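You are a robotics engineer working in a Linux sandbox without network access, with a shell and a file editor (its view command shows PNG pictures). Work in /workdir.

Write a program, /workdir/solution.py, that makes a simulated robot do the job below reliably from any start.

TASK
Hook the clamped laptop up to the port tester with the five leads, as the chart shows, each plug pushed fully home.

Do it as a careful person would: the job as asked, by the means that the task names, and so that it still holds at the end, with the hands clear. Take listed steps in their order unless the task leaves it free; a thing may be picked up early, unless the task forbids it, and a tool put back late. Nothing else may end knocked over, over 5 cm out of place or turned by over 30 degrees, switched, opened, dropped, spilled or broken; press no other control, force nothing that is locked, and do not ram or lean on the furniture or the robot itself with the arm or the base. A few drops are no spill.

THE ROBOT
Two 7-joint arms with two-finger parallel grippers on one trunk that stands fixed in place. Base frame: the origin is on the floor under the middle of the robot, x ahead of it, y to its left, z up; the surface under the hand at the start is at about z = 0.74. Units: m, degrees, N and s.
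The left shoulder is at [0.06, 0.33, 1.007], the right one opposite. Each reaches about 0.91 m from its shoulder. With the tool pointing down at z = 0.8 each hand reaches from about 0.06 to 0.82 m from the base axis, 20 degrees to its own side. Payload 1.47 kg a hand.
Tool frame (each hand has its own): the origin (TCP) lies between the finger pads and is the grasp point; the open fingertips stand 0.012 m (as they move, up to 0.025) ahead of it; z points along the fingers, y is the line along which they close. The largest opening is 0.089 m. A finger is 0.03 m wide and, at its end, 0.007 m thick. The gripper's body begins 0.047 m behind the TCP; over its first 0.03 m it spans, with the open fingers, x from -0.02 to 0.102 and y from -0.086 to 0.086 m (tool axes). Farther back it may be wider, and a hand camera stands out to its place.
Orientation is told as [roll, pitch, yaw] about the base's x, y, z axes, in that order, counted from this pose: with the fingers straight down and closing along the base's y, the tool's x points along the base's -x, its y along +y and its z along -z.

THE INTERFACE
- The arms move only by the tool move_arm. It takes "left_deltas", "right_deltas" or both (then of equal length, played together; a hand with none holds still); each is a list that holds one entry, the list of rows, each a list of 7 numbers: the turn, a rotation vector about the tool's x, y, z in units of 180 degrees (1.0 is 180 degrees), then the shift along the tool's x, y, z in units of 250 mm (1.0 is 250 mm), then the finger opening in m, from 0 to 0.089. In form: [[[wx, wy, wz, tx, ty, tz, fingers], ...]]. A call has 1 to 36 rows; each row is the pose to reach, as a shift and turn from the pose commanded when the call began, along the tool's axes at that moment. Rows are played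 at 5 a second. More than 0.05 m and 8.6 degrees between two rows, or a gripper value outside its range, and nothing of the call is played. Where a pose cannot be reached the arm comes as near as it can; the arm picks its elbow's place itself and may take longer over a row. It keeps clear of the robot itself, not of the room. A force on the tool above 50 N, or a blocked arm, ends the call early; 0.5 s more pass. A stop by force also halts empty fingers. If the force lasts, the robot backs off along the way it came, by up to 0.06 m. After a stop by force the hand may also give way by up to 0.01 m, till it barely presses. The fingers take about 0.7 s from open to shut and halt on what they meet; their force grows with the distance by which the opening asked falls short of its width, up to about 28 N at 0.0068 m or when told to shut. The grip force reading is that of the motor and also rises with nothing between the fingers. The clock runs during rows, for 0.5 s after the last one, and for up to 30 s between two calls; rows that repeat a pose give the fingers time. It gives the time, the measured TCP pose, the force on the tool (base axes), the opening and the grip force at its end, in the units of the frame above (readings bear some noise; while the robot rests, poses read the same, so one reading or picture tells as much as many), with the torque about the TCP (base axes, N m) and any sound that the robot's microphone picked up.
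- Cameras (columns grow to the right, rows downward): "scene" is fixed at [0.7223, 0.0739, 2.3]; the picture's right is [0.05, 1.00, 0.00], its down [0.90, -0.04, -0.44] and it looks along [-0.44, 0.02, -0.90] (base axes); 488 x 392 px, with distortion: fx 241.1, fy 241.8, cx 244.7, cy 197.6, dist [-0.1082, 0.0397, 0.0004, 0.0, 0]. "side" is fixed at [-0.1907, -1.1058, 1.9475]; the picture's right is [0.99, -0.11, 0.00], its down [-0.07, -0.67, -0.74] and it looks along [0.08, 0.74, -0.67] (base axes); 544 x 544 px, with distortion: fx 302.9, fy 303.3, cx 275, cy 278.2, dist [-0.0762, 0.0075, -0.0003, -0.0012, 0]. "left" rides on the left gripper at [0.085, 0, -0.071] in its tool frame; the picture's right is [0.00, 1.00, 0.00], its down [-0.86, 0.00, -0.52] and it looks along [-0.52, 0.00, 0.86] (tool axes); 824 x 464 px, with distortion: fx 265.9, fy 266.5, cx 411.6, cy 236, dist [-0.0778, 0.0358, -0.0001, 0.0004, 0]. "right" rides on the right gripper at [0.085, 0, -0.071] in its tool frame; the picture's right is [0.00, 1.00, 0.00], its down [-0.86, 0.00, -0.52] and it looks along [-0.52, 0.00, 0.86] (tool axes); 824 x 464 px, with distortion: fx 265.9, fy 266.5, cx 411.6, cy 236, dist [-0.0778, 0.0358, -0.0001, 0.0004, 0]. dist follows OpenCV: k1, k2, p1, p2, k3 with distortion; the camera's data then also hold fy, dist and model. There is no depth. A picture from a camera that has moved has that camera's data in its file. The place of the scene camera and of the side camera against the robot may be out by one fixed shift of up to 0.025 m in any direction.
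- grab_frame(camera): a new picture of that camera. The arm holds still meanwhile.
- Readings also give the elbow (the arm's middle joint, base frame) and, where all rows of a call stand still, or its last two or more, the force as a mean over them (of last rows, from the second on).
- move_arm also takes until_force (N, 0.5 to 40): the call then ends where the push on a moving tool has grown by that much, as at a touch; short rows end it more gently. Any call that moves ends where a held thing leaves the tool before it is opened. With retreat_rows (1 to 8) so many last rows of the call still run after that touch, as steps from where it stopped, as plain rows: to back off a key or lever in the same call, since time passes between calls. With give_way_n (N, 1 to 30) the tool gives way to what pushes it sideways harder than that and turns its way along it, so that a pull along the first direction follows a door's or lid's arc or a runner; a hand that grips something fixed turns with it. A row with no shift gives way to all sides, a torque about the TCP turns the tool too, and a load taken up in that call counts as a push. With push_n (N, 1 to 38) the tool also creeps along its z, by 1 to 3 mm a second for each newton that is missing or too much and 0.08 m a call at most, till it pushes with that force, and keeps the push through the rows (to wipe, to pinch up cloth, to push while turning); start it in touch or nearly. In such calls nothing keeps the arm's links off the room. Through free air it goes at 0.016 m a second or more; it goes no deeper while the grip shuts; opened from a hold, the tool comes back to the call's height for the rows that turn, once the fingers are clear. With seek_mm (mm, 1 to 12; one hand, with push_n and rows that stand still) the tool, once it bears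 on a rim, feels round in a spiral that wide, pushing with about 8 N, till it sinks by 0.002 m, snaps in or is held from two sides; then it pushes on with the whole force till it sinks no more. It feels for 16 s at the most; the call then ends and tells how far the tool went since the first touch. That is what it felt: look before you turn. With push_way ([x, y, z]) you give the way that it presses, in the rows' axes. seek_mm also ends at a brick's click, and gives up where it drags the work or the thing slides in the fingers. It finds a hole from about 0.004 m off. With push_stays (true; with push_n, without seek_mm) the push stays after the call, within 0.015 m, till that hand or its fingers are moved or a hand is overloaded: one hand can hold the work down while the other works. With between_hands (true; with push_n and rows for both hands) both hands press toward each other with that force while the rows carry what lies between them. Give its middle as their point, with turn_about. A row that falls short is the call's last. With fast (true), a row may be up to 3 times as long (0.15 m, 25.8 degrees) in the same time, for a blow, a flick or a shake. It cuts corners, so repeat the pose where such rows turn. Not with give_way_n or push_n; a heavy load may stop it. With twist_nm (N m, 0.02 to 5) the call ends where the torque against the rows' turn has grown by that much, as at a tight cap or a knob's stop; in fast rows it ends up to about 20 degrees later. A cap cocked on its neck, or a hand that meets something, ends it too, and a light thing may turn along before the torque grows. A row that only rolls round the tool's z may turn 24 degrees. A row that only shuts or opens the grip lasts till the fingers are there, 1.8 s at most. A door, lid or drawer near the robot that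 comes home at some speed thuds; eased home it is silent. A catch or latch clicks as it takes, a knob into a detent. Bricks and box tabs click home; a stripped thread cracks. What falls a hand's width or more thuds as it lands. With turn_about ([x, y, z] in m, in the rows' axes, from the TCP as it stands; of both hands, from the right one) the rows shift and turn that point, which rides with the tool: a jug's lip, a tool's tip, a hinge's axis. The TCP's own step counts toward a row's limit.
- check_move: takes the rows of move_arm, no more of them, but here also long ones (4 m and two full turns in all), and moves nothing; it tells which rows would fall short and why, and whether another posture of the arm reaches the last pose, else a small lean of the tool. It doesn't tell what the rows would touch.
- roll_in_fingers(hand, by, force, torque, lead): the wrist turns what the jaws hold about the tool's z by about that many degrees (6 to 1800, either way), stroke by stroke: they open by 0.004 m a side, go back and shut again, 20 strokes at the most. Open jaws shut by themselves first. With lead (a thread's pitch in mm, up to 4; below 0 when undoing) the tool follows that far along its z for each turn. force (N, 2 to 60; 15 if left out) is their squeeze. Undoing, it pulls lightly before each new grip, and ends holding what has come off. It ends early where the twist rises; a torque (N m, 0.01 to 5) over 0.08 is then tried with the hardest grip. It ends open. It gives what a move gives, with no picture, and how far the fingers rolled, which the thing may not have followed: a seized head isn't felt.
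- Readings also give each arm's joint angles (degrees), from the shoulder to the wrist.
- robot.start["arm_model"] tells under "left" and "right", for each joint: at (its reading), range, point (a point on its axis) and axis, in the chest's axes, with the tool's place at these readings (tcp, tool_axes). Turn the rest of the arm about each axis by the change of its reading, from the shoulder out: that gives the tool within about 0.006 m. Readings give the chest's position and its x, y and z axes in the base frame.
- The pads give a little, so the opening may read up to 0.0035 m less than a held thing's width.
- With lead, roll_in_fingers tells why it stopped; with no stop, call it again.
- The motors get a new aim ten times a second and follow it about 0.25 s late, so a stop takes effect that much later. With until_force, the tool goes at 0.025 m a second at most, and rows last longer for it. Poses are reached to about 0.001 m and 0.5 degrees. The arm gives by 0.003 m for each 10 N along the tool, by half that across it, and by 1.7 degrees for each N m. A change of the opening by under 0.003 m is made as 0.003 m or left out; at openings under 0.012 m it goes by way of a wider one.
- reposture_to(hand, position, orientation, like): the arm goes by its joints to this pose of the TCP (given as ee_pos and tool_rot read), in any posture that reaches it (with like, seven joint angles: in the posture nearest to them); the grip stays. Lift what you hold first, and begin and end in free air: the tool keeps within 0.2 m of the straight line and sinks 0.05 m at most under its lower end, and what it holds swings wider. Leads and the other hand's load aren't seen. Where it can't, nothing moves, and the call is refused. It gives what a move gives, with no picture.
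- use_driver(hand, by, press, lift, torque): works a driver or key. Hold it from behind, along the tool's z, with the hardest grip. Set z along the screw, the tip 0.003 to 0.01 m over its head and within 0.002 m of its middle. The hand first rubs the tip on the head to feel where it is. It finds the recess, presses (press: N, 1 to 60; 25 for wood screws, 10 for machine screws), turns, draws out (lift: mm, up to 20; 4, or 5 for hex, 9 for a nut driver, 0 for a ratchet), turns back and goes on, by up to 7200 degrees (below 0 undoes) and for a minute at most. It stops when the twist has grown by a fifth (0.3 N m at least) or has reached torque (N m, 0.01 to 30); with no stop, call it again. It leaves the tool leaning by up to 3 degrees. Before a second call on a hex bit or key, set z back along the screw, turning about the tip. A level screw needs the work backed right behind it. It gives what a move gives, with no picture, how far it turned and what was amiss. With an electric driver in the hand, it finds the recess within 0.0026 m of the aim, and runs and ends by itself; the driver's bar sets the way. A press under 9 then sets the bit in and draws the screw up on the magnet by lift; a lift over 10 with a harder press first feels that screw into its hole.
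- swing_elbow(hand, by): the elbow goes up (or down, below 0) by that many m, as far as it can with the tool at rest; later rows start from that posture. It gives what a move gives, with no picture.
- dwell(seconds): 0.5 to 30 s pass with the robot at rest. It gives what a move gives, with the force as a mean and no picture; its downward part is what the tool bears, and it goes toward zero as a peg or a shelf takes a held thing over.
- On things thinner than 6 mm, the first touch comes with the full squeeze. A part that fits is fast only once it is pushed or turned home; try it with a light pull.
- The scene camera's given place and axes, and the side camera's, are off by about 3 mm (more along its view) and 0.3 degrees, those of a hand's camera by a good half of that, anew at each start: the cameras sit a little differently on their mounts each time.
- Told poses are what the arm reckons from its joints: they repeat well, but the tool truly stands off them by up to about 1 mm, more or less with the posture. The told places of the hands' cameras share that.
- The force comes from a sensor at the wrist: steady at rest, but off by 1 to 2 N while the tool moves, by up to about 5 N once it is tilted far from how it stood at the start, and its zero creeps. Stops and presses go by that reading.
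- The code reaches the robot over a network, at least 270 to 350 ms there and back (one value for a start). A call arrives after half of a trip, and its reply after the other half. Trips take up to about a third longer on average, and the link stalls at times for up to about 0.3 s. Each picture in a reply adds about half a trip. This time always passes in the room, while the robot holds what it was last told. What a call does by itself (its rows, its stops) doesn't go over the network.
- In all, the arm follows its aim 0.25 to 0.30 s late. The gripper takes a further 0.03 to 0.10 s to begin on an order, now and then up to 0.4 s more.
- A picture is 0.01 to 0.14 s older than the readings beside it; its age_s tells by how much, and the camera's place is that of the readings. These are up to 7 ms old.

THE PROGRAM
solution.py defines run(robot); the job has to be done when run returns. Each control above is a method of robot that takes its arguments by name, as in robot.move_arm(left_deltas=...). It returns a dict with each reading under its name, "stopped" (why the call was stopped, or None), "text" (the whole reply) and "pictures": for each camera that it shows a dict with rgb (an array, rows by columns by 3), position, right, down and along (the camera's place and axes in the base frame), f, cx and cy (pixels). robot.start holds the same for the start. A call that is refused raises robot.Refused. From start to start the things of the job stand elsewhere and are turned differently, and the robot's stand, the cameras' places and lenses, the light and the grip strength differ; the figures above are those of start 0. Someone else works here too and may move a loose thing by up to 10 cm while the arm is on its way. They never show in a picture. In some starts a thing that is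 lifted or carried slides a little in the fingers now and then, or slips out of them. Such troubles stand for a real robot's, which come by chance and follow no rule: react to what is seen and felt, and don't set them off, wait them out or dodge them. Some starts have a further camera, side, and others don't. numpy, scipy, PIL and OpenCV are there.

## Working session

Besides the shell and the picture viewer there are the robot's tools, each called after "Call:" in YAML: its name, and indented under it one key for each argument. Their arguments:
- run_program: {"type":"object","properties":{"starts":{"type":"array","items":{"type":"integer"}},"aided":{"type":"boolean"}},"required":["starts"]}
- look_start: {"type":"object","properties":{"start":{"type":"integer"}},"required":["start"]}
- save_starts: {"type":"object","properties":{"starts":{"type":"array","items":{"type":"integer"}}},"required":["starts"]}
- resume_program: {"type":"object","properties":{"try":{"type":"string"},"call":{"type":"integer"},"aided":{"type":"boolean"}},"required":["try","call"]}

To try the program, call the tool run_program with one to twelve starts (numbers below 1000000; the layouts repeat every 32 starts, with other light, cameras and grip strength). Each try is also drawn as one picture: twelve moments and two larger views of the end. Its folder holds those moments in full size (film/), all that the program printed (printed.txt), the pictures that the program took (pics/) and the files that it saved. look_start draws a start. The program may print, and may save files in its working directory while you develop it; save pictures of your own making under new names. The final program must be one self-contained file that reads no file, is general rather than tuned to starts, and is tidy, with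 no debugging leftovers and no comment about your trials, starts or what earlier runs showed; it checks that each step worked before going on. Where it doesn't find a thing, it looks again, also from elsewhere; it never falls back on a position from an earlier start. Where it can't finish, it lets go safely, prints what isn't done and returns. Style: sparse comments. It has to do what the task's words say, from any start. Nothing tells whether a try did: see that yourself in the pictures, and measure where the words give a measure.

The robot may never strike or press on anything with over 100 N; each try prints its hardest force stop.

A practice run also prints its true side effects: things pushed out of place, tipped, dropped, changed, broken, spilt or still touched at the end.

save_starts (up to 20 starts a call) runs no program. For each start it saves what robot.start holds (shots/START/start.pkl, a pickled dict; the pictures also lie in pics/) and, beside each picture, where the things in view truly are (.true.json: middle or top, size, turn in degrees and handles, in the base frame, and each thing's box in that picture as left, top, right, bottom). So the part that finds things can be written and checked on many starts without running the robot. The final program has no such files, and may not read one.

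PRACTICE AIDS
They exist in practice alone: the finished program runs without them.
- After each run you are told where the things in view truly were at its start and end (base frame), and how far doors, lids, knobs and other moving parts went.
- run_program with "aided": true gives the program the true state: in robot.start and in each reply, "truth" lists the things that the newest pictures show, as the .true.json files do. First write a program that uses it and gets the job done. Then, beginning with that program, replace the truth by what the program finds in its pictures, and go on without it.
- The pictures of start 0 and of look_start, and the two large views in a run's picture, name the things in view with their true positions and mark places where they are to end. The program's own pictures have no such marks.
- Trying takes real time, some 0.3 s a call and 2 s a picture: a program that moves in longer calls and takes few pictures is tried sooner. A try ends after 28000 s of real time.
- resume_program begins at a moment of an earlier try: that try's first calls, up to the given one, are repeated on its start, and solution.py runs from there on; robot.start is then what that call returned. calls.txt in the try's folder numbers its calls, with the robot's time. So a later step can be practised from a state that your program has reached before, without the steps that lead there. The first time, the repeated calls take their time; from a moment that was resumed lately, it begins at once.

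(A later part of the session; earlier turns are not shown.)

```bash
cd /workdir && ls dev runs && cat dev/build.sh && wc -l dev/p*.py && cat dev/p1.py dev/p2.py dev/p3.py
```

```text
dev:
base.py
build.sh
cal.pkl
dbg.py
draw.py
ds.py
lay.py
mont.py
ms.py
p1.py
p2.py
p3.py
p4.py
p5.py
p6.py
rp.py
t1.py
t10.py
t2.py
t3.py
t4.py
t5.py
t6.py
t7.py
t8.py
t9.py
vis.py
x1.py
x2.py
x3.py
x4.py

runs:
002_start0
003_start0
004_start0
005_start0
006_start0
007_start0
008_start0
009_start0
010_start0
011_start0
011_start1
011_start10
011_start11
011_start2
011_start3
011_start4
011_start5
011_start6
011_start7
011_start8
011_start9
012_start4
012_start7
012_start8
012_start9
013_start3
013_start4
013_start7
013_start9
014_start0
014_start12
014_start8
015_start3
015_start8
016_start3
cd /workdir; cat dev/p1.py dev/p2.py dev/p3.py dev/p4.py dev/p5.py dev/p6.py dev/draw.py dev/dbg.py > solution.py
  135 dev/p1.py
   60 dev/p2.py
   32 dev/p3.py
  182 dev/p4.py
  214 dev/p5.py
  164 dev/p6.py
  787 total
from collections import namedtuple

import cv2
import numpy as np
from scipy import ndimage, optimize
from scipy.spatial import distance
from scipy.spatial.transform import Rotation

TABLE = 0.74
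PORT_HEIGHT = 0.042
PORT_PITCH = 0.033
UP = np.array([0.0, 0.0, 1.0])

# Front panels in mm: label, label width, label height, port width, port height (0: round).
PANELS = {
    'laptop': dict(half=103.5, low=-10.5, high=16.5, label_at=11.5, ink=-1, ports=[
        ('DC IN', 22, 5.7, 6.5, 0), ('LAN', 17, 5.7, 13, 9), ('VIDEO', 25, 5.7, 15.2, 5.7),
        ('USB', 16.8, 5.7, 13.2, 5.7), ('PHONES', 26, 4.2, 4.5, 0), ('MIC', 14.5, 5.7, 4.5, 0)]),
    'tester': dict(half=122, low=-14, high=27, label_at=15.8, ink=1, ports=[
        ('12 V', 17.3, 6, 6.5, 0), ('19 V', 17, 6, 6.5, 0), ('LAN', 17.2, 6, 13, 9), ('VIDEO', 25.3, 6, 15.2, 5.7),
        ('USB A', 25.3, 6, 13.2, 5.7), ('USB B', 25.5, 6, 13.2, 5.7), ('LINE IN', 26, 5.4, 4.5, 0)]),
}


def heading(yaw):
    a = np.radians(yaw)
    return np.array([np.cos(a), np.sin(a), 0.0]), np.array([-np.sin(a), np.cos(a), 0.0])


class View:
    """A picture with its camera model."""

    def __init__(self, pic, shift=(0, 0, 0)):
        self.rgb = np.asarray(pic['rgb'], np.float32)
        u, _, vt = np.linalg.svd(np.array([pic['right'], pic['down'], pic['along']], float))
        self.axes = u @ vt
        self.origin = np.array(pic['position'], float) + np.asarray(shift) @ self.axes
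        self.focal = np.array([pic['f'], pic.get('fy', pic['f'])])
        self.centre = np.array([pic['cx'], pic['cy']])
        self.dist = np.array(pic.get('dist', [0] * 5), float)

    def project(self, points):
        q = (np.asarray(points, float) - self.origin) @ self.axes.T
        x, y = (q[..., i] / np.maximum(q[..., 2], 1e-4) for i in (0, 1))
        k1, k2, p1, p2, k3 = self.dist
        r = np.minimum(x * x + y * y, 5.0)
        s = 1 + r * (k1 + r * (k2 + r * k3))
        xy = [x * s + 2 * p1 * x * y + p2 * (r + 2 * x * x), y * s + p1 * (r + 2 * y * y) + 2 * p2 * x * y]
        return np.stack(xy, -1) * self.focal + self.centre

    def sample(self, points, image=None):
        uv = np.clip(self.project(points), -9999, 9999).astype(np.float32)
        image = self.rgb if image is None else image
        return cv2.remap(image, uv[..., 0], uv[..., 1], cv2.INTER_LINEAR, borderMode=cv2.BORDER_REPLICATE)


def panel_layers(name, res):
    """Drawings of a panel's labels, port rims and port holes, and their pixels' places (m)."""
    panel, k = PANELS[name], 10
    half = panel['half'] - 4
    size = (int((panel['high'] - panel['low']) * k), int(2 * half * k))
    layers = np.zeros((3,) + size, np.uint8)
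    for i, (text, tw, th, pw, ph) in enumerate(panel['ports']):
        cx = int((half + (i - (len(panel['ports']) - 1) / 2) * PORT_PITCH * 1000) * k)
        cy = int(panel['high'] * k)
        word = np.zeros((200, 900), np.uint8)
        cv2.putText(word, text, (20, 140), cv2.FONT_HERSHEY_SIMPLEX, 4, 255, 16)
        x, y, w, h = cv2.boundingRect(word)
        word = cv2.resize(word[y:y + h, x:x + w], (int(tw * k), int(th * k)), interpolation=cv2.INTER_AREA)
        y, x = cy - int((panel['label_at'] + th / 2) * k), cx - word.shape[1] // 2
        layers[0, y:y + word.shape[0], x:x + word.shape[1]] = word
        for layer, grow in ((1, 0.7), (2, 0)):
            a, b = int((pw / 2 + grow) * k), int((ph / 2 + grow) * k)
            if ph:
                layers[layer, cy - b:cy + b, cx - a:cx + a] = 255
            else:
                cv2.circle(layers[layer], (cx, cy), a, 255, -1)
    layers[1] -= layers[2]
    h, w = (round(s / k / 1000 / res) for s in size)
    across = (half - (np.arange(w) + 0.5) * size[1] / k / w) / 1000
    up = (panel['high'] - (np.arange(h) + 0.5) * size[0] / k / h) / 1000
    return [cv2.resize(l.astype(np.float32) / 255, (w, h), interpolation=cv2.INTER_AREA) for l in layers], across, up


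def panel_grid(pose, across, up):
    return pose[:3] + across[None, :, None] * heading(pose[3])[1] + up[:, None, None] * UP


def band(image, fine, coarse):
    return cv2.GaussianBlur(image, (0, 0), fine) - cv2.GaussianBlur(image, (0, 0), coarse)


def search_panel(view, name):
    """Match score and rough pose [x, y, z, yaw] of the middle of a panel's row of ports."""
    res = 0.0015
    (words, rims, holes), across, up = panel_layers(name, res)
    drawing = PANELS[name]['ink'] * words + 0.2 * rims - (0.1 if PANELS[name]['ink'] > 0 else 1) * holes
    pattern = band(cv2.GaussianBlur(drawing, (0, 0), 0.8), 1, 5)
    grey = np.sqrt(view.rgb.mean(2))
    wide = np.arange(0.6, -0.6, across[1] - across[0])
    best = (-1, None)
    for yaw in (0, -5, 5, -10, 10):
        for x in np.arange(0.5, 0.92, 0.003):
            pose = np.array([x, 0, TABLE + PORT_HEIGHT, yaw])
            strip = band(view.sample(panel_grid(pose, wide, up), grey), 1, 5)
            scores = cv2.matchTemplate(strip, pattern, cv2.TM_CCOEFF_NORMED)[0]
            i = int(scores.argmax())
            if scores[i] > best[0]:
                pose[:3] += (wide[i] - across[0]) * heading(yaw)[1]
                best = (float(scores[i]), pose)
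    return best


def fit_panel(view, name, pose):
    """Refines a panel's pose from a near view; gives the explained share of the picture and the pose."""
    layers, across, up = panel_layers(name, 0.0005)
    grey = view.rgb.mean(2)
    slot = np.round(across / PORT_PITCH + (len(PANELS[name]['ports']) - 1) / 2)
    scale = np.array([0.001, 0.001, 0.001, 0.3])
    for fine in (6, 3, 1.5):
        basis = [band(cv2.GaussianBlur(l * (slot == i), (0, 0), 1), fine, 4 * fine)[::2, ::2].ravel()
                 for l in layers for i in range(len(PANELS[name]['ports']))]
        q = np.linalg.qr(np.array(basis).T)[0]

        def rest(step):
            seen = band(view.sample(panel_grid(pose + step * scale, across, up), grey), fine, 4 * fine)
            seen = seen[::2, ::2].ravel().astype(float)
            seen /= np.linalg.norm(seen) + 1e-9
            return seen - q @ (q.T @ seen)

        for _ in range(6):
            slope = np.stack([(rest(e) - rest(-e)) / 0.6 for e in 0.3 * np.eye(4)], 1)
            step = -np.linalg.lstsq(slope, rest(np.zeros(4)), rcond=None)[0]
            pose = pose + np.clip(step, -3, 3) * scale
    return 1 - float(np.sum(rest(np.zeros(4)) ** 2)), pose


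HANDS = ('left', 'right')
SIDE = {'left': 1, 'right': -1}
WIDE = 0.089
FINGER = 0.0258
CAMERA = np.array([0.085, 0.0, -0.071])


def attitude(yaw=0.0, pitch=0.0, roll=0.0):
    return Rotation.from_euler('xyz', [roll, pitch, yaw], degrees=True).as_matrix() @ np.diag([-1.0, 1.0, -1.0])


class Arms:
    """Straight moves of one or both hands, told in the base frame."""

    def __init__(self, robot):
        self.robot = robot
        self.reading = robot.start
        self.opening = dict.fromkeys(HANDS, WIDE)
        self.sounds = ''

    def pose(self, hand):
        return np.array(self.reading[hand + '_ee_pos'], float), attitude(*self.reading[hand + '_tool_rot'][::-1])

    def change(self, hand, place, turn=None):
        here, facing = self.pose(hand)
        spin = np.zeros(3) if turn is None else Rotation.from_matrix(facing.T @ turn).as_rotvec(degrees=True)
        return np.r_[spin / 180, (place - here) @ facing / 0.25]

    def play(self, changes, **options):
        rows = {hand + '_deltas': [[[*map(float, change), self.opening[hand]] for change in path]] for hand, path in changes.items()}
        self.reading = self.robot.move_arm(**rows, **options)
        self.sounds += str(self.reading.get('heard') or '')

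    def move(self, goals, step=0.045, settle=0, **options):
        """Tells whether the hands got there."""
        for _ in range(4):
            changes = {hand: self.change(hand, *goal) for hand, goal in goals.items()}
            count = int(max(max(np.linalg.norm(c[:3]) * 180 / 8, np.linalg.norm(c[3:]) * 0.25 / step) for c in changes.values())) + 1
            parts = np.minimum(np.arange(1, count + settle + 1) / count, 1)[:36]
            self.play({hand: np.outer(parts, change) for hand, change in changes.items()}, **options)
            if parts[-1] == 1 or self.reading['stopped']:
                break
        rest = [self.change(hand, *goal) for hand, goal in goals.items()]
        return all(np.linalg.norm(c[:3]) * 180 < 3 and np.linalg.norm(c[3:]) * 0.25 < 0.004 for c in rest)

    def reposture(self, hand, place, angles, like):
        try:
            self.reading = self.robot.reposture_to(hand=hand, position=[*map(float, place)], orientation=angles, like=like)
        except self.robot.Refused:
            pass

    def shift(self, hand, by, **options):
        return self.move({hand: (self.pose(hand)[0] + by,)}, **options)

    def grip(self, hand, opening):
        self.opening[hand] = opening
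        self.shift(hand, 0)
        return self.reading[hand + '_opening']


def finger_edges():
    """Points on the outline of the open fingers, and the way out of it at each (tool frame)."""
    points, ways = [], []
    for side in (1, -1):
        for a, b, way in (((-15, 44.5, -16), (-15, 44.5, 7), (-2, 0, 0)), ((-10, 44.5, 11.8), (10, 44.5, 11.8), (0, 0, 2)),
                          ((15, 51.7, -4), (15, 51.7, 8), (0, 1, 0)), ((15, 47, 11.2), (15, 50.5, 11.2), (0, 0, 1))):
            points += list(np.linspace(a, b, 16) * [1, side, 1])
            ways += [np.multiply(way, [1, side, 1])] * 16
    return np.array(points) / 1000, np.array(ways) / 1000


def mounting_shift(pic):
    """How far a hand camera truly sits from its told place (camera axes), by the open fingers in its picture."""
    view = View(pic)
    tilt = np.array([[0, 1, 0], [-0.856, 0, -0.517], [-0.517, 0, 0.856]])
    points, ways = finger_edges()
    points, ways = view.origin + (points - CAMERA) @ tilt.T @ view.axes, ways @ tilt.T @ view.axes
    grey = np.clip(view.rgb.mean(2), 0, np.median(view.rgb))

    def contrast(shifts, reach):
        places = points - (shifts @ view.axes)[:, None]
        return (view.sample(places + reach * ways, grey) - view.sample(places - reach * ways, grey)).mean(1)

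    shift = np.zeros(3)
    cube = np.mgrid[-5:6, -5:6, -5:6].reshape(3, -1).T
    for step, reach in ((0.0012, 0.9), (0.0003, 0.5), (0.0001, 0.4)):
        tries = shift + step * cube
        scores = contrast(tries, reach)
        shift = tries[scores.argmax()]
    return float(scores.max() / np.median(view.rgb)), shift
```

```bash
cd /workdir && cat dev/p4.py
```

```text
# The chart: each lead's two ports, with its plug's measures (m) and its tint against the bench.
Lead = namedtuple('Lead', 'ports width height tip tint')
LEADS = {
    'power': Lead(('DC IN', '19 V'), 0.012, 0.012, 0.010, (1.55, 1.33, 0.52)),
    'network': Lead(('LAN', 'LAN'), 0.016, 0.014, 0.013, (0.53, 0.82, 1.35)),
    'video': Lead(('VIDEO', 'VIDEO'), 0.021, 0.012, 0.009, (0.55, 0.55, 0.55)),
    'data': Lead(('USB', 'USB B'), 0.017, 0.011, 0.009, (1.38, 1.38, 1.38)),
    'sound': Lead(('PHONES', 'LINE IN'), 0.011, 0.011, 0.014, (0.65, 1.13, 0.69)),
}
BODY = 0.028
BOOT = 0.010
CORD_STEP = 0.004

# A plug's place is the middle of its body; its cord is traced from the boot on.
Plug = namedtuple('Plug', 'place yaw cord shows')


def way(yaw):
    return np.stack([np.cos(np.radians(yaw)), np.sin(np.radians(yaw))], -1)


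def bearing(vector):
    return np.degrees(np.arctan2(vector[1], vector[0]))


def wrap(angle):
    return (angle + 180) % 360 - 180


def patch(place, yaw, along, across):
    """A grid of points about a place, told along and across a yaw."""
    return (place + np.multiply.outer(along, way(yaw))[:, None] + np.multiply.outer(across, way(yaw + 90))).reshape(-1, 2)


def disc(diameter):
    return cv2.getStructuringElement(cv2.MORPH_ELLIPSE, (int(diameter) | 1,) * 2)


class Map:
    """The bench from above: for each lead, how much of each cell has its colour."""

    def __init__(self, views, low, high, res, hidden):
        self.low, self.res, self.eyes = np.asarray(low, float), res, [v.origin for v in views]
        self.grid = np.stack(np.meshgrid(*(np.arange(a, b, res) for a, b in zip(low, high)), indexing='ij'), -1)
        points = np.dstack([self.grid, np.full(self.grid.shape[:2], TABLE + 0.003)])
        ratio, clutter, total = 0, 0, 1e-30
        for view in views:
            uv = view.project(points)
            fingers = uv[..., 1] > view.centre[1] + 0.13 * view.focal[1]
            seen = (uv > 1).all(2) & (uv < np.subtract(view.rgb.shape[1::-1], 2)).all(2) & ~fingers
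            weight = seen * np.exp(-np.sum((self.grid - view.origin[:2]) ** 2, 2) / 0.008)
            part, strange = self.against_bench(view.sample(points) + 2, seen & ~hidden(self.grid))
            ratio, clutter, total = ratio + weight[..., None] * part, clutter + weight * strange, total + weight
        self.seen = total > 2e-30
        self.clutter = (clutter / total > 0.5) | hidden(self.grid)
        logs = np.log(np.where((self.seen & ~self.clutter)[..., None], ratio / total[..., None], 1))
        light = logs.mean(2)
        colour = logs - light[..., None]
        strength = np.linalg.norm(colour, axis=2) + 1e-6
        self.share = {}
        for name, lead in LEADS.items():
            tint = np.log(lead.tint)
            hue = tint - tint.mean()
            if hue.std() > 0.01:
                along = colour @ hue / np.linalg.norm(hue)
                share = along / np.linalg.norm(hue) * np.clip((along / strength - 0.7) / 0.15, 0, 1)
            else:
                share = (np.exp(light) - 1) / (lead.tint[0] - 1) * np.clip((0.22 - strength) / 0.1, 0, 1)
            self.share[name] = np.clip(share, 0, 1).astype(np.float32)

    def against_bench(self, top, usable):
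        """Each cell's colour as a multiple of the bare bench's there, and where bulky things lie."""
        logs = np.log(cv2.GaussianBlur(top, (0, 0), 0.001 / self.res) / np.median(top[usable], 0))
        strange = ((logs.std(2) > 0.11) | (logs.mean(2) < -0.75)) & usable
        core = cv2.morphologyEx(strange.astype(np.uint8), cv2.MORPH_OPEN, disc(0.034 / self.res))
        thick = cv2.morphologyEx(strange.astype(np.uint8), cv2.MORPH_OPEN, disc(0.009 / self.res))
        strange = cv2.dilate(ndimage.binary_dilation(core, iterations=int(0.03 / self.res), mask=thick > 0).astype(np.uint8),
                             disc(0.006 / self.res)) > 0
        near = ndimage.distance_transform_edt(~usable | strange, return_distances=False, return_indices=True)
        rough = cv2.medianBlur(np.clip(top[tuple(near)], 1, 255).astype(np.uint8), int(0.06 / self.res) | 1)
        marked = (np.abs(cv2.GaussianBlur(top, (0, 0), 0.001 / self.res) / rough - 1).max(2) > 0.15).astype(np.uint8)
        bare = (usable & ~strange & (cv2.dilate(marked, disc(0.005 / self.res)) == 0)).astype(np.float32)[..., None] + 1e-3
        sigma = 0.006 / self.res
        bench = (cv2.GaussianBlur(np.where(bare > 0.5, top, rough) * bare, (0, 0), sigma) /
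                 cv2.GaussianBlur(bare, (0, 0), sigma)[..., None])
        # On a glaring bench, lighter things are clipped: stretch what is left of their lead.
        ratio = top / bench
        return np.where(ratio > 1, 1 + (ratio - 1) * np.clip(0.38 / np.maximum(257 / bench - 1, 0.1), 1, None), ratio), strange

    def at(self, image, places):
        cells = (np.asarray(places) - self.low) / self.res
        return ndimage.map_coordinates(image, np.moveaxis(cells, -1, 0), order=1)

    def tube(self, path, radius):
        cells = np.round((np.asarray(path) - self.low) / self.res).astype(np.int32)[:, ::-1]
        return cv2.polylines(np.zeros(self.seen.shape, np.uint8), [cells.copy()], False, 1, int(2 * radius / self.res)) > 0

    def trace(self, name, start, yaw, steps=58):
        """Follows a cord from a plug's boot, across the cords that cover it."""
        turns = np.array([-27, -18, -9, 0, 9, 18, 27])
        paths, yaws, sums = np.array([[start]]), np.array([yaw + 180.0]), np.zeros((1, 1))
        for _ in range(steps):
            ahead = yaws[:, None] + turns
            points = paths[:, -1:] + CORD_STEP * way(ahead)
            totals = sums[:, -1:] + np.minimum(self.at(self.share[name], points), 0.8) - 0.25 - (turns / 45) ** 2
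            order = np.argsort(-totals.ravel())
            states = (np.round(points / 0.0015) @ [1e6, 1e3] + np.round(ahead / 18) % 20).ravel()[order]
            i, j = np.unravel_index(order[np.sort(np.unique(states, return_index=True)[1])[:300]], totals.shape)
            paths = np.concatenate([paths[i], points[i, j][:, None]], 1)
            yaws, sums = ahead[i, j], np.c_[sums[i], totals[i, j]]
        lost = np.maximum.accumulate(sums[0]) - sums[0] > 2.5
        return paths[0, :sums[0, :lost.argmax() if lost.any() else None].argmax() + 1]

    def outline(self, name, place, yaw, eye):
        """Points just inside and just outside a plug's outline, as it is seen from the eye."""
        lead = LEADS[name]
        ahead, left = way(yaw), way(yaw + 90)
        rims = []
        for a, b, out in (((-0.4, 0.5), (0.4, 0.5), left), ((-0.4, -0.5), (0.4, -0.5), -left),
                          ((0.5, -0.4), (0.5, 0.4), ahead), ((-0.5, 0.45), (-0.5, 0.32), -ahead), ((-0.5, -0.45), (-0.5, -0.32), -ahead)):
            rim = place + np.linspace(a, b, 8 if a[0] == -0.5 else 16) * [BODY, lead.width] @ np.array([ahead, left])
            z = lead.height - 0.0005 if (place - eye[:2]) @ out > 0 else 0.0005
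            rims.append((eye[:2] + (rim - eye[:2]) * (eye[2] - TABLE - 0.003) / (eye[2] - TABLE - z), out))
        for side in (left, -left):
            rims.append((place - np.linspace(0.018, 0.032, 8)[:, None] * ahead + np.linspace(0.0035, 0.002, 8)[:, None] * side, side))
        return [np.concatenate([rim + reach * out for rim, out in rims]) for reach in (-0.0013, 0.0013)]

    def refine(self, name, place, yaw):
        eye = min(self.eyes, key=lambda e: np.linalg.norm(e[:2] - place))
        share = cv2.GaussianBlur(self.share[name], (0, 0), 0.0007 / self.res)

        def misfit(step):
            inner, outer = self.outline(name, place + step[:2] / 1000, yaw + 3 * step[2], eye)
            return np.mean(self.at(share, outer) - self.at(share, inner))

        best = optimize.minimize(misfit, np.zeros(3), method='Nelder-Mead',
                                 options=dict(initial_simplex=np.r_[-np.ones((1, 3)), 2 * np.eye(3) - 0.5], xatol=0.05))
        return place + best.x[:2] / 1000, wrap(yaw + 3 * best.x[2])

    def stray_cord(self, name, known):
        """The whole run of a lead's cord through its clearest stretch outside the known mask, or None."""
        cells = np.moveaxis(np.mgrid[-20:21, -20:21], 0, -1) * self.res
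        scores, yaws = [], np.arange(0, 180, 10)
        for yaw in yaws:
            along, across = np.abs(cells @ way(yaw)), np.abs(cells @ way(yaw + 90))
            core, sides = (along < 0.018) & (across < 0.0015), (along < 0.018) & (np.abs(across - 0.007) < 0.0015)
            scores.append(cv2.filter2D(self.share[name], -1, core / core.sum() - sides / sides.sum()) * ~known)
        k, i, j = np.unravel_index(np.argmax(scores), np.shape(scores))
        if scores[k][i, j] > 0.35:
            back, forth = (self.trace(name, self.grid[i, j], yaws[k] + turn, 120) for turn in (0, 180))
            return np.r_[back[::-1], forth[1:]]

    def plugs(self, name, shortest=0.04):
        """The plugs of a lead that lie on the bench, the surest first."""
        lead, shrink = LEADS[name], max(1, round(0.0015 / self.res))
        share = cv2.GaussianBlur(self.share[name], (0, 0), 0.4 * shrink)[::shrink, ::shrink]
        reach = int(0.042 / self.res / shrink)
        cells = np.moveaxis(np.mgrid[-reach:reach + 1, -reach:reach + 1], 0, -1) * self.res * shrink
        scores, yaws = [], np.arange(-180, 180, 10)
        for yaw in yaws:
            along, across = cells @ way(yaw) - 0.001, np.abs(cells @ way(yaw + 90))
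            body = (np.abs(along) < BODY / 2) & (across < lead.width / 2)
            stub = (along < -BODY / 2) & (along > -0.036) & (across < 0.002)
            rim = (np.abs(along) < BODY / 2 + 0.008) & (across < lead.width / 2 + 0.009) & (across > lead.width / 2 + 0.003)
            rim |= (along < -0.02) & (along > -0.03) & (across > 0.006) & (across < 0.012)
            nose = (along > BODY / 2 + 0.011) & (along < BODY / 2 + 0.02) & (across < 0.005)
            kernel = 0.75 * body / body.sum() + 0.25 * stub / stub.sum() - 0.8 * rim / rim.sum() - 0.3 * nose / nose.sum()
            scores.append(cv2.filter2D(share, -1, kernel, borderType=cv2.BORDER_CONSTANT))
        best, turn = np.max(scores, 0), np.argmax(scores, 0)
        found = []
        while best.max() > 0.58 and len(found) < 3:
            i, j = np.unravel_index(best.argmax(), best.shape)
            place, yaw = self.refine(name, self.grid[i * shrink, j * shrink], yaws[turn[i, j]])
            cord = self.trace(name, place - (BODY / 2 + BOOT) * way(yaw), yaw)
            offsets = self.grid[::shrink, ::shrink] - place
            best[(np.abs(offsets @ way(yaw)) < 0.03) & (np.abs(offsets @ way(yaw + 90)) < lead.width * 0.8)] = 0
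            best[i, j] = 0
            if len(cord) * CORD_STEP >= shortest:
                found.append(Plug(place, yaw, cord, True))
        return found
```

```bash
cd /workdir && cat dev/p5.py
```

```text
DEVICE = {'left': 'laptop', 'right': 'tester'}
OTHER = {'left': 'right', 'right': 'left'}
WORK_DEPTH = 0.348
SAFE_DEPTH = 0.24
LEAD_SPAN = 0.41
LEAN = -15
GRIP_BACK = 0.006
GRIP_GAP = 0.004
PINCH_OPENING = 0.018
ELBOW_OUT = [-40, 35, 80, 85, -28, 96, -140]


def in_reach(hand, place, yaw, pitch):
    """Whether an arm gets its tool down on the bench at this place and yaw."""
    arm = (place + 0.25 * np.sin(np.radians(pitch)) * way(yaw)) * [1, SIDE[hand]] - [0.06, 0.33]
    return 0.24 < np.linalg.norm(arm) < 0.70 and bearing(arm) - 28 < SIDE[hand] * yaw < 172


def grasp_pose(place, yaw):
    turn = attitude(yaw, LEAN)
    return np.r_[place - GRIP_BACK * way(yaw), TABLE + 0.0044] - FINGER * turn[:, 2], turn


class Bench:
    """What the robot knows of the devices and the leads."""

    def __init__(self, robot):
        self.robot, self.arms = robot, Arms(robot)
        self.shift = {hand: np.zeros(3) for hand in HANDS}
        self.panel, self.plugs, self.filled, self.missed = {}, {}, set(), []

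    @property
    def face(self):
        return np.mean([pose[0] for pose in self.panel.values()])

    @property
    def middle(self):
        return np.mean([pose[1] for pose in self.panel.values()])

    def port(self, name, hand):
        pose, labels = self.panel[hand], [port[0] for port in PANELS[DEVICE[hand]]['ports']]
        slot = (len(labels) - 1) / 2 - labels.index(LEADS[name].ports[hand == 'right'])
        return pose[:2] + slot * PORT_PITCH * way(pose[3] + 90)

    def empty(self, name):
        return [hand for hand in HANDS if (name, hand) not in self.filled]

    def picture(self, hand):
        return self.robot.grab_frame(camera=hand)['pictures'][hand]

    def view(self, hand):
        return View(self.picture(hand), self.shift[hand])

    def above(self, hand, depth, height, pitch):
        """The pose that holds a hand's camera over its half of the bench."""
        turn = attitude(0, pitch)
        return np.array([self.face - depth, self.middle + 0.17 * SIDE[hand], TABLE + height]) - turn @ CAMERA, turn

    def find_panels(self):
        for hand in HANDS:
            self.panel[hand] = search_panel(View(self.robot.start['pictures'][hand]), DEVICE[hand])[1]
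        self.arms.move({hand: self.above(hand, 0.33, 0.2, 10) for hand in HANDS})
        for hand in HANDS:
            score, self.shift[hand] = mounting_shift(self.picture(hand))
        self.arms.move({hand: (np.array([pose[0] - 0.022, pose[1], TABLE + 0.11]), attitude(0, LEAN))
                        for hand, pose in self.panel.items()}, settle=2)
        for hand in HANDS:
            score, self.panel[hand] = fit_panel(self.view(hand), DEVICE[hand], self.panel[hand])

    def hidden(self, grid):
        """Where the devices stand, and what lies beyond the bench's front edge."""
        mask = grid[..., 0] < self.face - WORK_DEPTH
        for hand, pose in self.panel.items():
            mask |= (grid[..., 0] > pose[0] - 0.003) & (np.abs(grid[..., 1] - pose[1]) < PANELS[DEVICE[hand]]['half'] / 1000 + 0.03)
        return mask

    def stub(self, name, hand):
        """Where the cord of a plug that sits in its port shows on the map."""
        eye = self.map.eyes[HANDS.index(hand)]
        return eye[:2] + (self.port(name, hand) - [0.042, 0] - eye[:2]) * (eye[2] - TABLE - 0.003) / (eye[2] - TABLE - PORT_HEIGHT)

    def seated(self, name, hand):
        """Whether the map shows a lead's cord coming out of its port."""
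        stub = patch(self.stub(name, hand), 0, np.linspace(-0.01, 0.006, 5), np.linspace(-0.004, 0.004, 5))
        return self.map.at(self.map.share[name], stub).reshape(5, 5).max(1).mean() > 0.3

    def step_back(self):
        """Both hands high over the bench, with the elbows swung out, where the wrists can turn farthest."""
        self.arms.opening = dict.fromkeys(HANDS, WIDE)
        poses = {hand: self.above(hand, 0.222, 0.405, 8) for hand in HANDS}
        self.arms.move(poses, settle=1)
        for hand, (place, _) in poses.items():
            if np.abs(np.subtract(self.arms.reading[hand + '_joint angles'], ELBOW_OUT))[:3].max() > 35:
                self.arms.reposture(hand, place, [0, 8, 0], ELBOW_OUT)

    def survey(self):
        self.step_back()
        centre = np.array([self.face, self.middle])
        self.map = Map([self.view(hand) for hand in HANDS], centre + [-0.35, -0.52], centre + [0.02, 0.44], 0.001, self.hidden)
        self.filled = {port for port in self.filled if self.seated(*port)}
        self.hung = {(name, hand): self.map.trace(name, self.stub(name, hand), 0) for name, hand in self.filled}
        for name in LEADS:
            found = [plug for plug in (self.map.plugs(name) if self.empty(name) else []) if self.is_loose(name, plug.place, 0.03)]
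            self.plugs[name] = found[:len(self.empty(name))]
        for name in LEADS:
            for _ in self.empty(name)[len(self.plugs[name]):]:
                self.plugs[name] += self.covered_plug(name)
            self.plugs[name].sort(key=lambda plug: -plug.place[1])

    def is_loose(self, name, place, margin):
        return all(np.linalg.norm(place - self.stub(*port)) > margin for port in self.filled if port[0] == name)

    def covered_plug(self, name):
        """Where a plug that doesn't show must lie, going by its cord."""
        known = cv2.dilate(self.map.clutter.astype(np.uint8), disc(0.03 / self.map.res)) > 0
        for cord in [*self.hung.values(), *(np.r_[[plug.place], plug.cord] for plugs in self.plugs.values() for plug in plugs)]:
            known |= self.map.tube(cord, 0.012)
        cord = self.map.stray_cord(name, known)
        runs = [run for run in ((cord, cord[::-1]) if cord is not None and len(cord) > 22 else ())
                if self.is_loose(name, run[0], 0.05) and all(np.linalg.norm(run[3] - plug.place) > 0.025 for plug in self.plugs[name])]
        return [Plug(run[3], bearing(run[0] - run[6]), run[9:68], False) for run in sorted(runs, key=lambda run: -run[0, 0])[:1]]

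    def room(self, name, plug):
        """Each cell's distance from all that the fingers must miss when they go for this plug or its cord."""
        depth = self.face - self.map.grid[..., 0]
        own = self.map.tube(plug.cord, 0.009) | self.map.tube(plug.place + np.outer([-0.02, 0.022], way(plug.yaw)), LEADS[name].width / 2 + 0.009)
        taken = self.map.clutter | ~self.map.seen | (depth < 0.006)
        for other, lead in LEADS.items():
            # Shadows and metal pass for black and white, so those leads count only where they were traced.
            lying = (self.map.share[other] > 0.4) & (np.std(lead.tint) > 0)
            for each in self.plugs[other]:
                if each is not plug:
                    lying |= self.map.tube(each.cord, 0.002)
                    taken |= self.map.tube(each.place + np.outer([-0.017, 0.014], way(each.yaw)), lead.width / 2)
            for port, cord in self.hung.items():
                if port[0] == other:
                    lying |= self.map.tube(cord, 0.002)
                    taken |= self.map.tube(cord[:17] - [0.005, 0], 0.016) | self.map.tube(self.port(*port) - [[0, 0], [0.045, 0]], 0.035)
            taken |= lying & ~(own & (other == name))
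        return cv2.distanceTransform(1 - taken.astype(np.uint8), cv2.DIST_L2, 3) * self.map.res

    def can_work(self, hand, place, yaw, pitch=LEAN):
        """Whether a hand gets down here, with its body short of the devices and of the bottles beside the tester."""
        x, y = patch(place, yaw, np.array([0.02, -0.102]) + 0.0013 * pitch, [-0.075, 0, 0.075]).T
        return in_reach(hand, place, wrap(yaw), pitch) and bool(np.all(self.face - x > np.where(y < self.middle - 0.34, 0.045, 0)))

    def grips(self, place, yaw):
        """The hands that can take a plug, each with the turn of its tool against the plug; the handiest first."""
        return [(hand, flip) for flip in (0, 180) for hand in sorted(HANDS, key=lambda h: -SIDE[h] * place[1])
                if self.can_work(hand, place, yaw + flip)]

    def grasp_room(self, name, place, yaw, room, ahead=0.012):
        reach = LEADS[name].width / 2 + GRIP_GAP + 0.007
        return self.map.at(room, patch(place, yaw, np.linspace(-0.021, ahead, 11), np.linspace(-reach, reach, 11))).min()

    def slack(self, name, place, length):
        """Whether so much cord reaches from a lead's plugged-in end to this place."""
        return all(np.linalg.norm(place - self.port(*port) + [0.038, 0]) < length for port in self.filled if port[0] == name)

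    def stays_on(self, name, plug, end, length):
        """Whether the plug's partner keeps away from the front edge when so much of its cord is pulled to a place."""
        for other in self.plugs[name]:
            gap = other.place - end
            if other is not plug and np.linalg.norm(gap) > length + 0.01 and self.face - (end + length * way(bearing(gap)))[0] > SAFE_DEPTH:
                return False
        return True

    def best_drag(self, name, plug, bound_for):
        """Where to pinch a plug's cord and where to pull it, so that the plug comes to lie in the open."""
        room, options = self.room(name, plug), []
        reach = PINCH_OPENING / 2 + 0.007
        for i in range(5, min(len(plug.cord) - 2, 48), 3):
            start, yaw = plug.cord[i], bearing(plug.cord[i - 2] - plug.cord[i + 2])
            free = self.map.at(room, patch(start, yaw, np.linspace(-0.015, 0.015, 9), np.linspace(-reach, reach, 9))).min()
            pinch = 8 * max(0, 1 - free / 0.004) + 3 * sum(np.linalg.norm(start - place) < 0.02 for place in self.missed)
            grips = [(hand, flip) for flip in (0, 180) for hand in sorted(HANDS, key=lambda h: -SIDE[h] * start[1])
                     if self.can_work(hand, start, yaw + flip, 0)]
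            grips.sort(key=lambda grip: abs(wrap(yaw + grip[1])) > 90)
            length = BODY / 2 + BOOT + i * CORD_STEP
            for swing in range(-48, 49, 12) if grips else ():
                for pull in np.arange(0.03, 0.25, 0.015):
                    end = start + pull * way(bearing(start - plug.place) + swing)
                    facing = bearing(plug.place - end)
                    place = end + length * way(facing)
                    if not (end[0] > 0.24 and self.face - place[0] < SAFE_DEPTH and self.slack(name, end, LEAD_SPAN - i * CORD_STEP)
                            and self.stays_on(name, plug, end, LEAD_SPAN - length)):
                        continue
                    grip = next(((hand, flip) for hand, flip in grips if self.can_work(hand, end, facing + flip, 0)), None)
                    if grip:
                        track = np.linspace(start, end, 30)
                        sweeps = self.map.at(room, track[self.face - track[:, 0] < WORK_DEPTH - 0.012]).min(initial=1) < 0.008
                        lands, takers = self.grasp_room(name, place, facing, room), self.grips(place, facing)
                        cost = (pinch + 4 * sweeps + 3 * max(0, 1 - lands / 0.01) + max(0, 1 - lands / 0.04) + 3 * (not takers) +
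                                ((bound_for, 0) not in takers) + 0.01 * abs(swing) + 2 * pull + 0.5 * (abs(wrap(yaw + grip[1])) > 90))
                        options.append((cost, grip[0], (start, yaw + grip[1]), (end, facing + grip[1])))
        return min(options, key=lambda option: option[0], default=None)

    def best_spot(self, name, plug, hand, flip, bound_for):
        """An open place in the middle, and a yaw, for a held plug to be taken up from again."""
        room, options = self.room(name, plug), []
        partners = [other.place for other in self.plugs[name] if other is not plug]
        for yaw in SIDE[bound_for] * np.array([35, 15, -15]):
            for depth in np.arange(0.15, 0.275, 0.01):
                for side in np.arange(-0.2, 0.2, 0.01):
                    place = np.array([self.face - depth, self.middle + side])
                    if self.can_work(hand, place, yaw + flip) and self.slack(name, place, LEAD_SPAN - 0.05):
                        stretch = max([np.linalg.norm(place - other) - 0.34 for other in partners] + [0])
                        takes = all(self.can_work(bound_for, place, yaw + turn * SIDE[bound_for]) for turn in (0, 40))
                        cost = (3 * max(0, 1 - self.grasp_room(name, place, yaw, room, 0.027) / 0.015) + 5 * (not takes) + 20 * stretch +
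                                4 * abs(side) + 4 * abs(depth - 0.23) - 0.01 * SIDE[bound_for] * yaw)
                        options.append((cost, place, yaw + flip))
        return min(options, key=lambda option: option[0], default=(0, plug.place, plug.yaw + flip))[1:]
```

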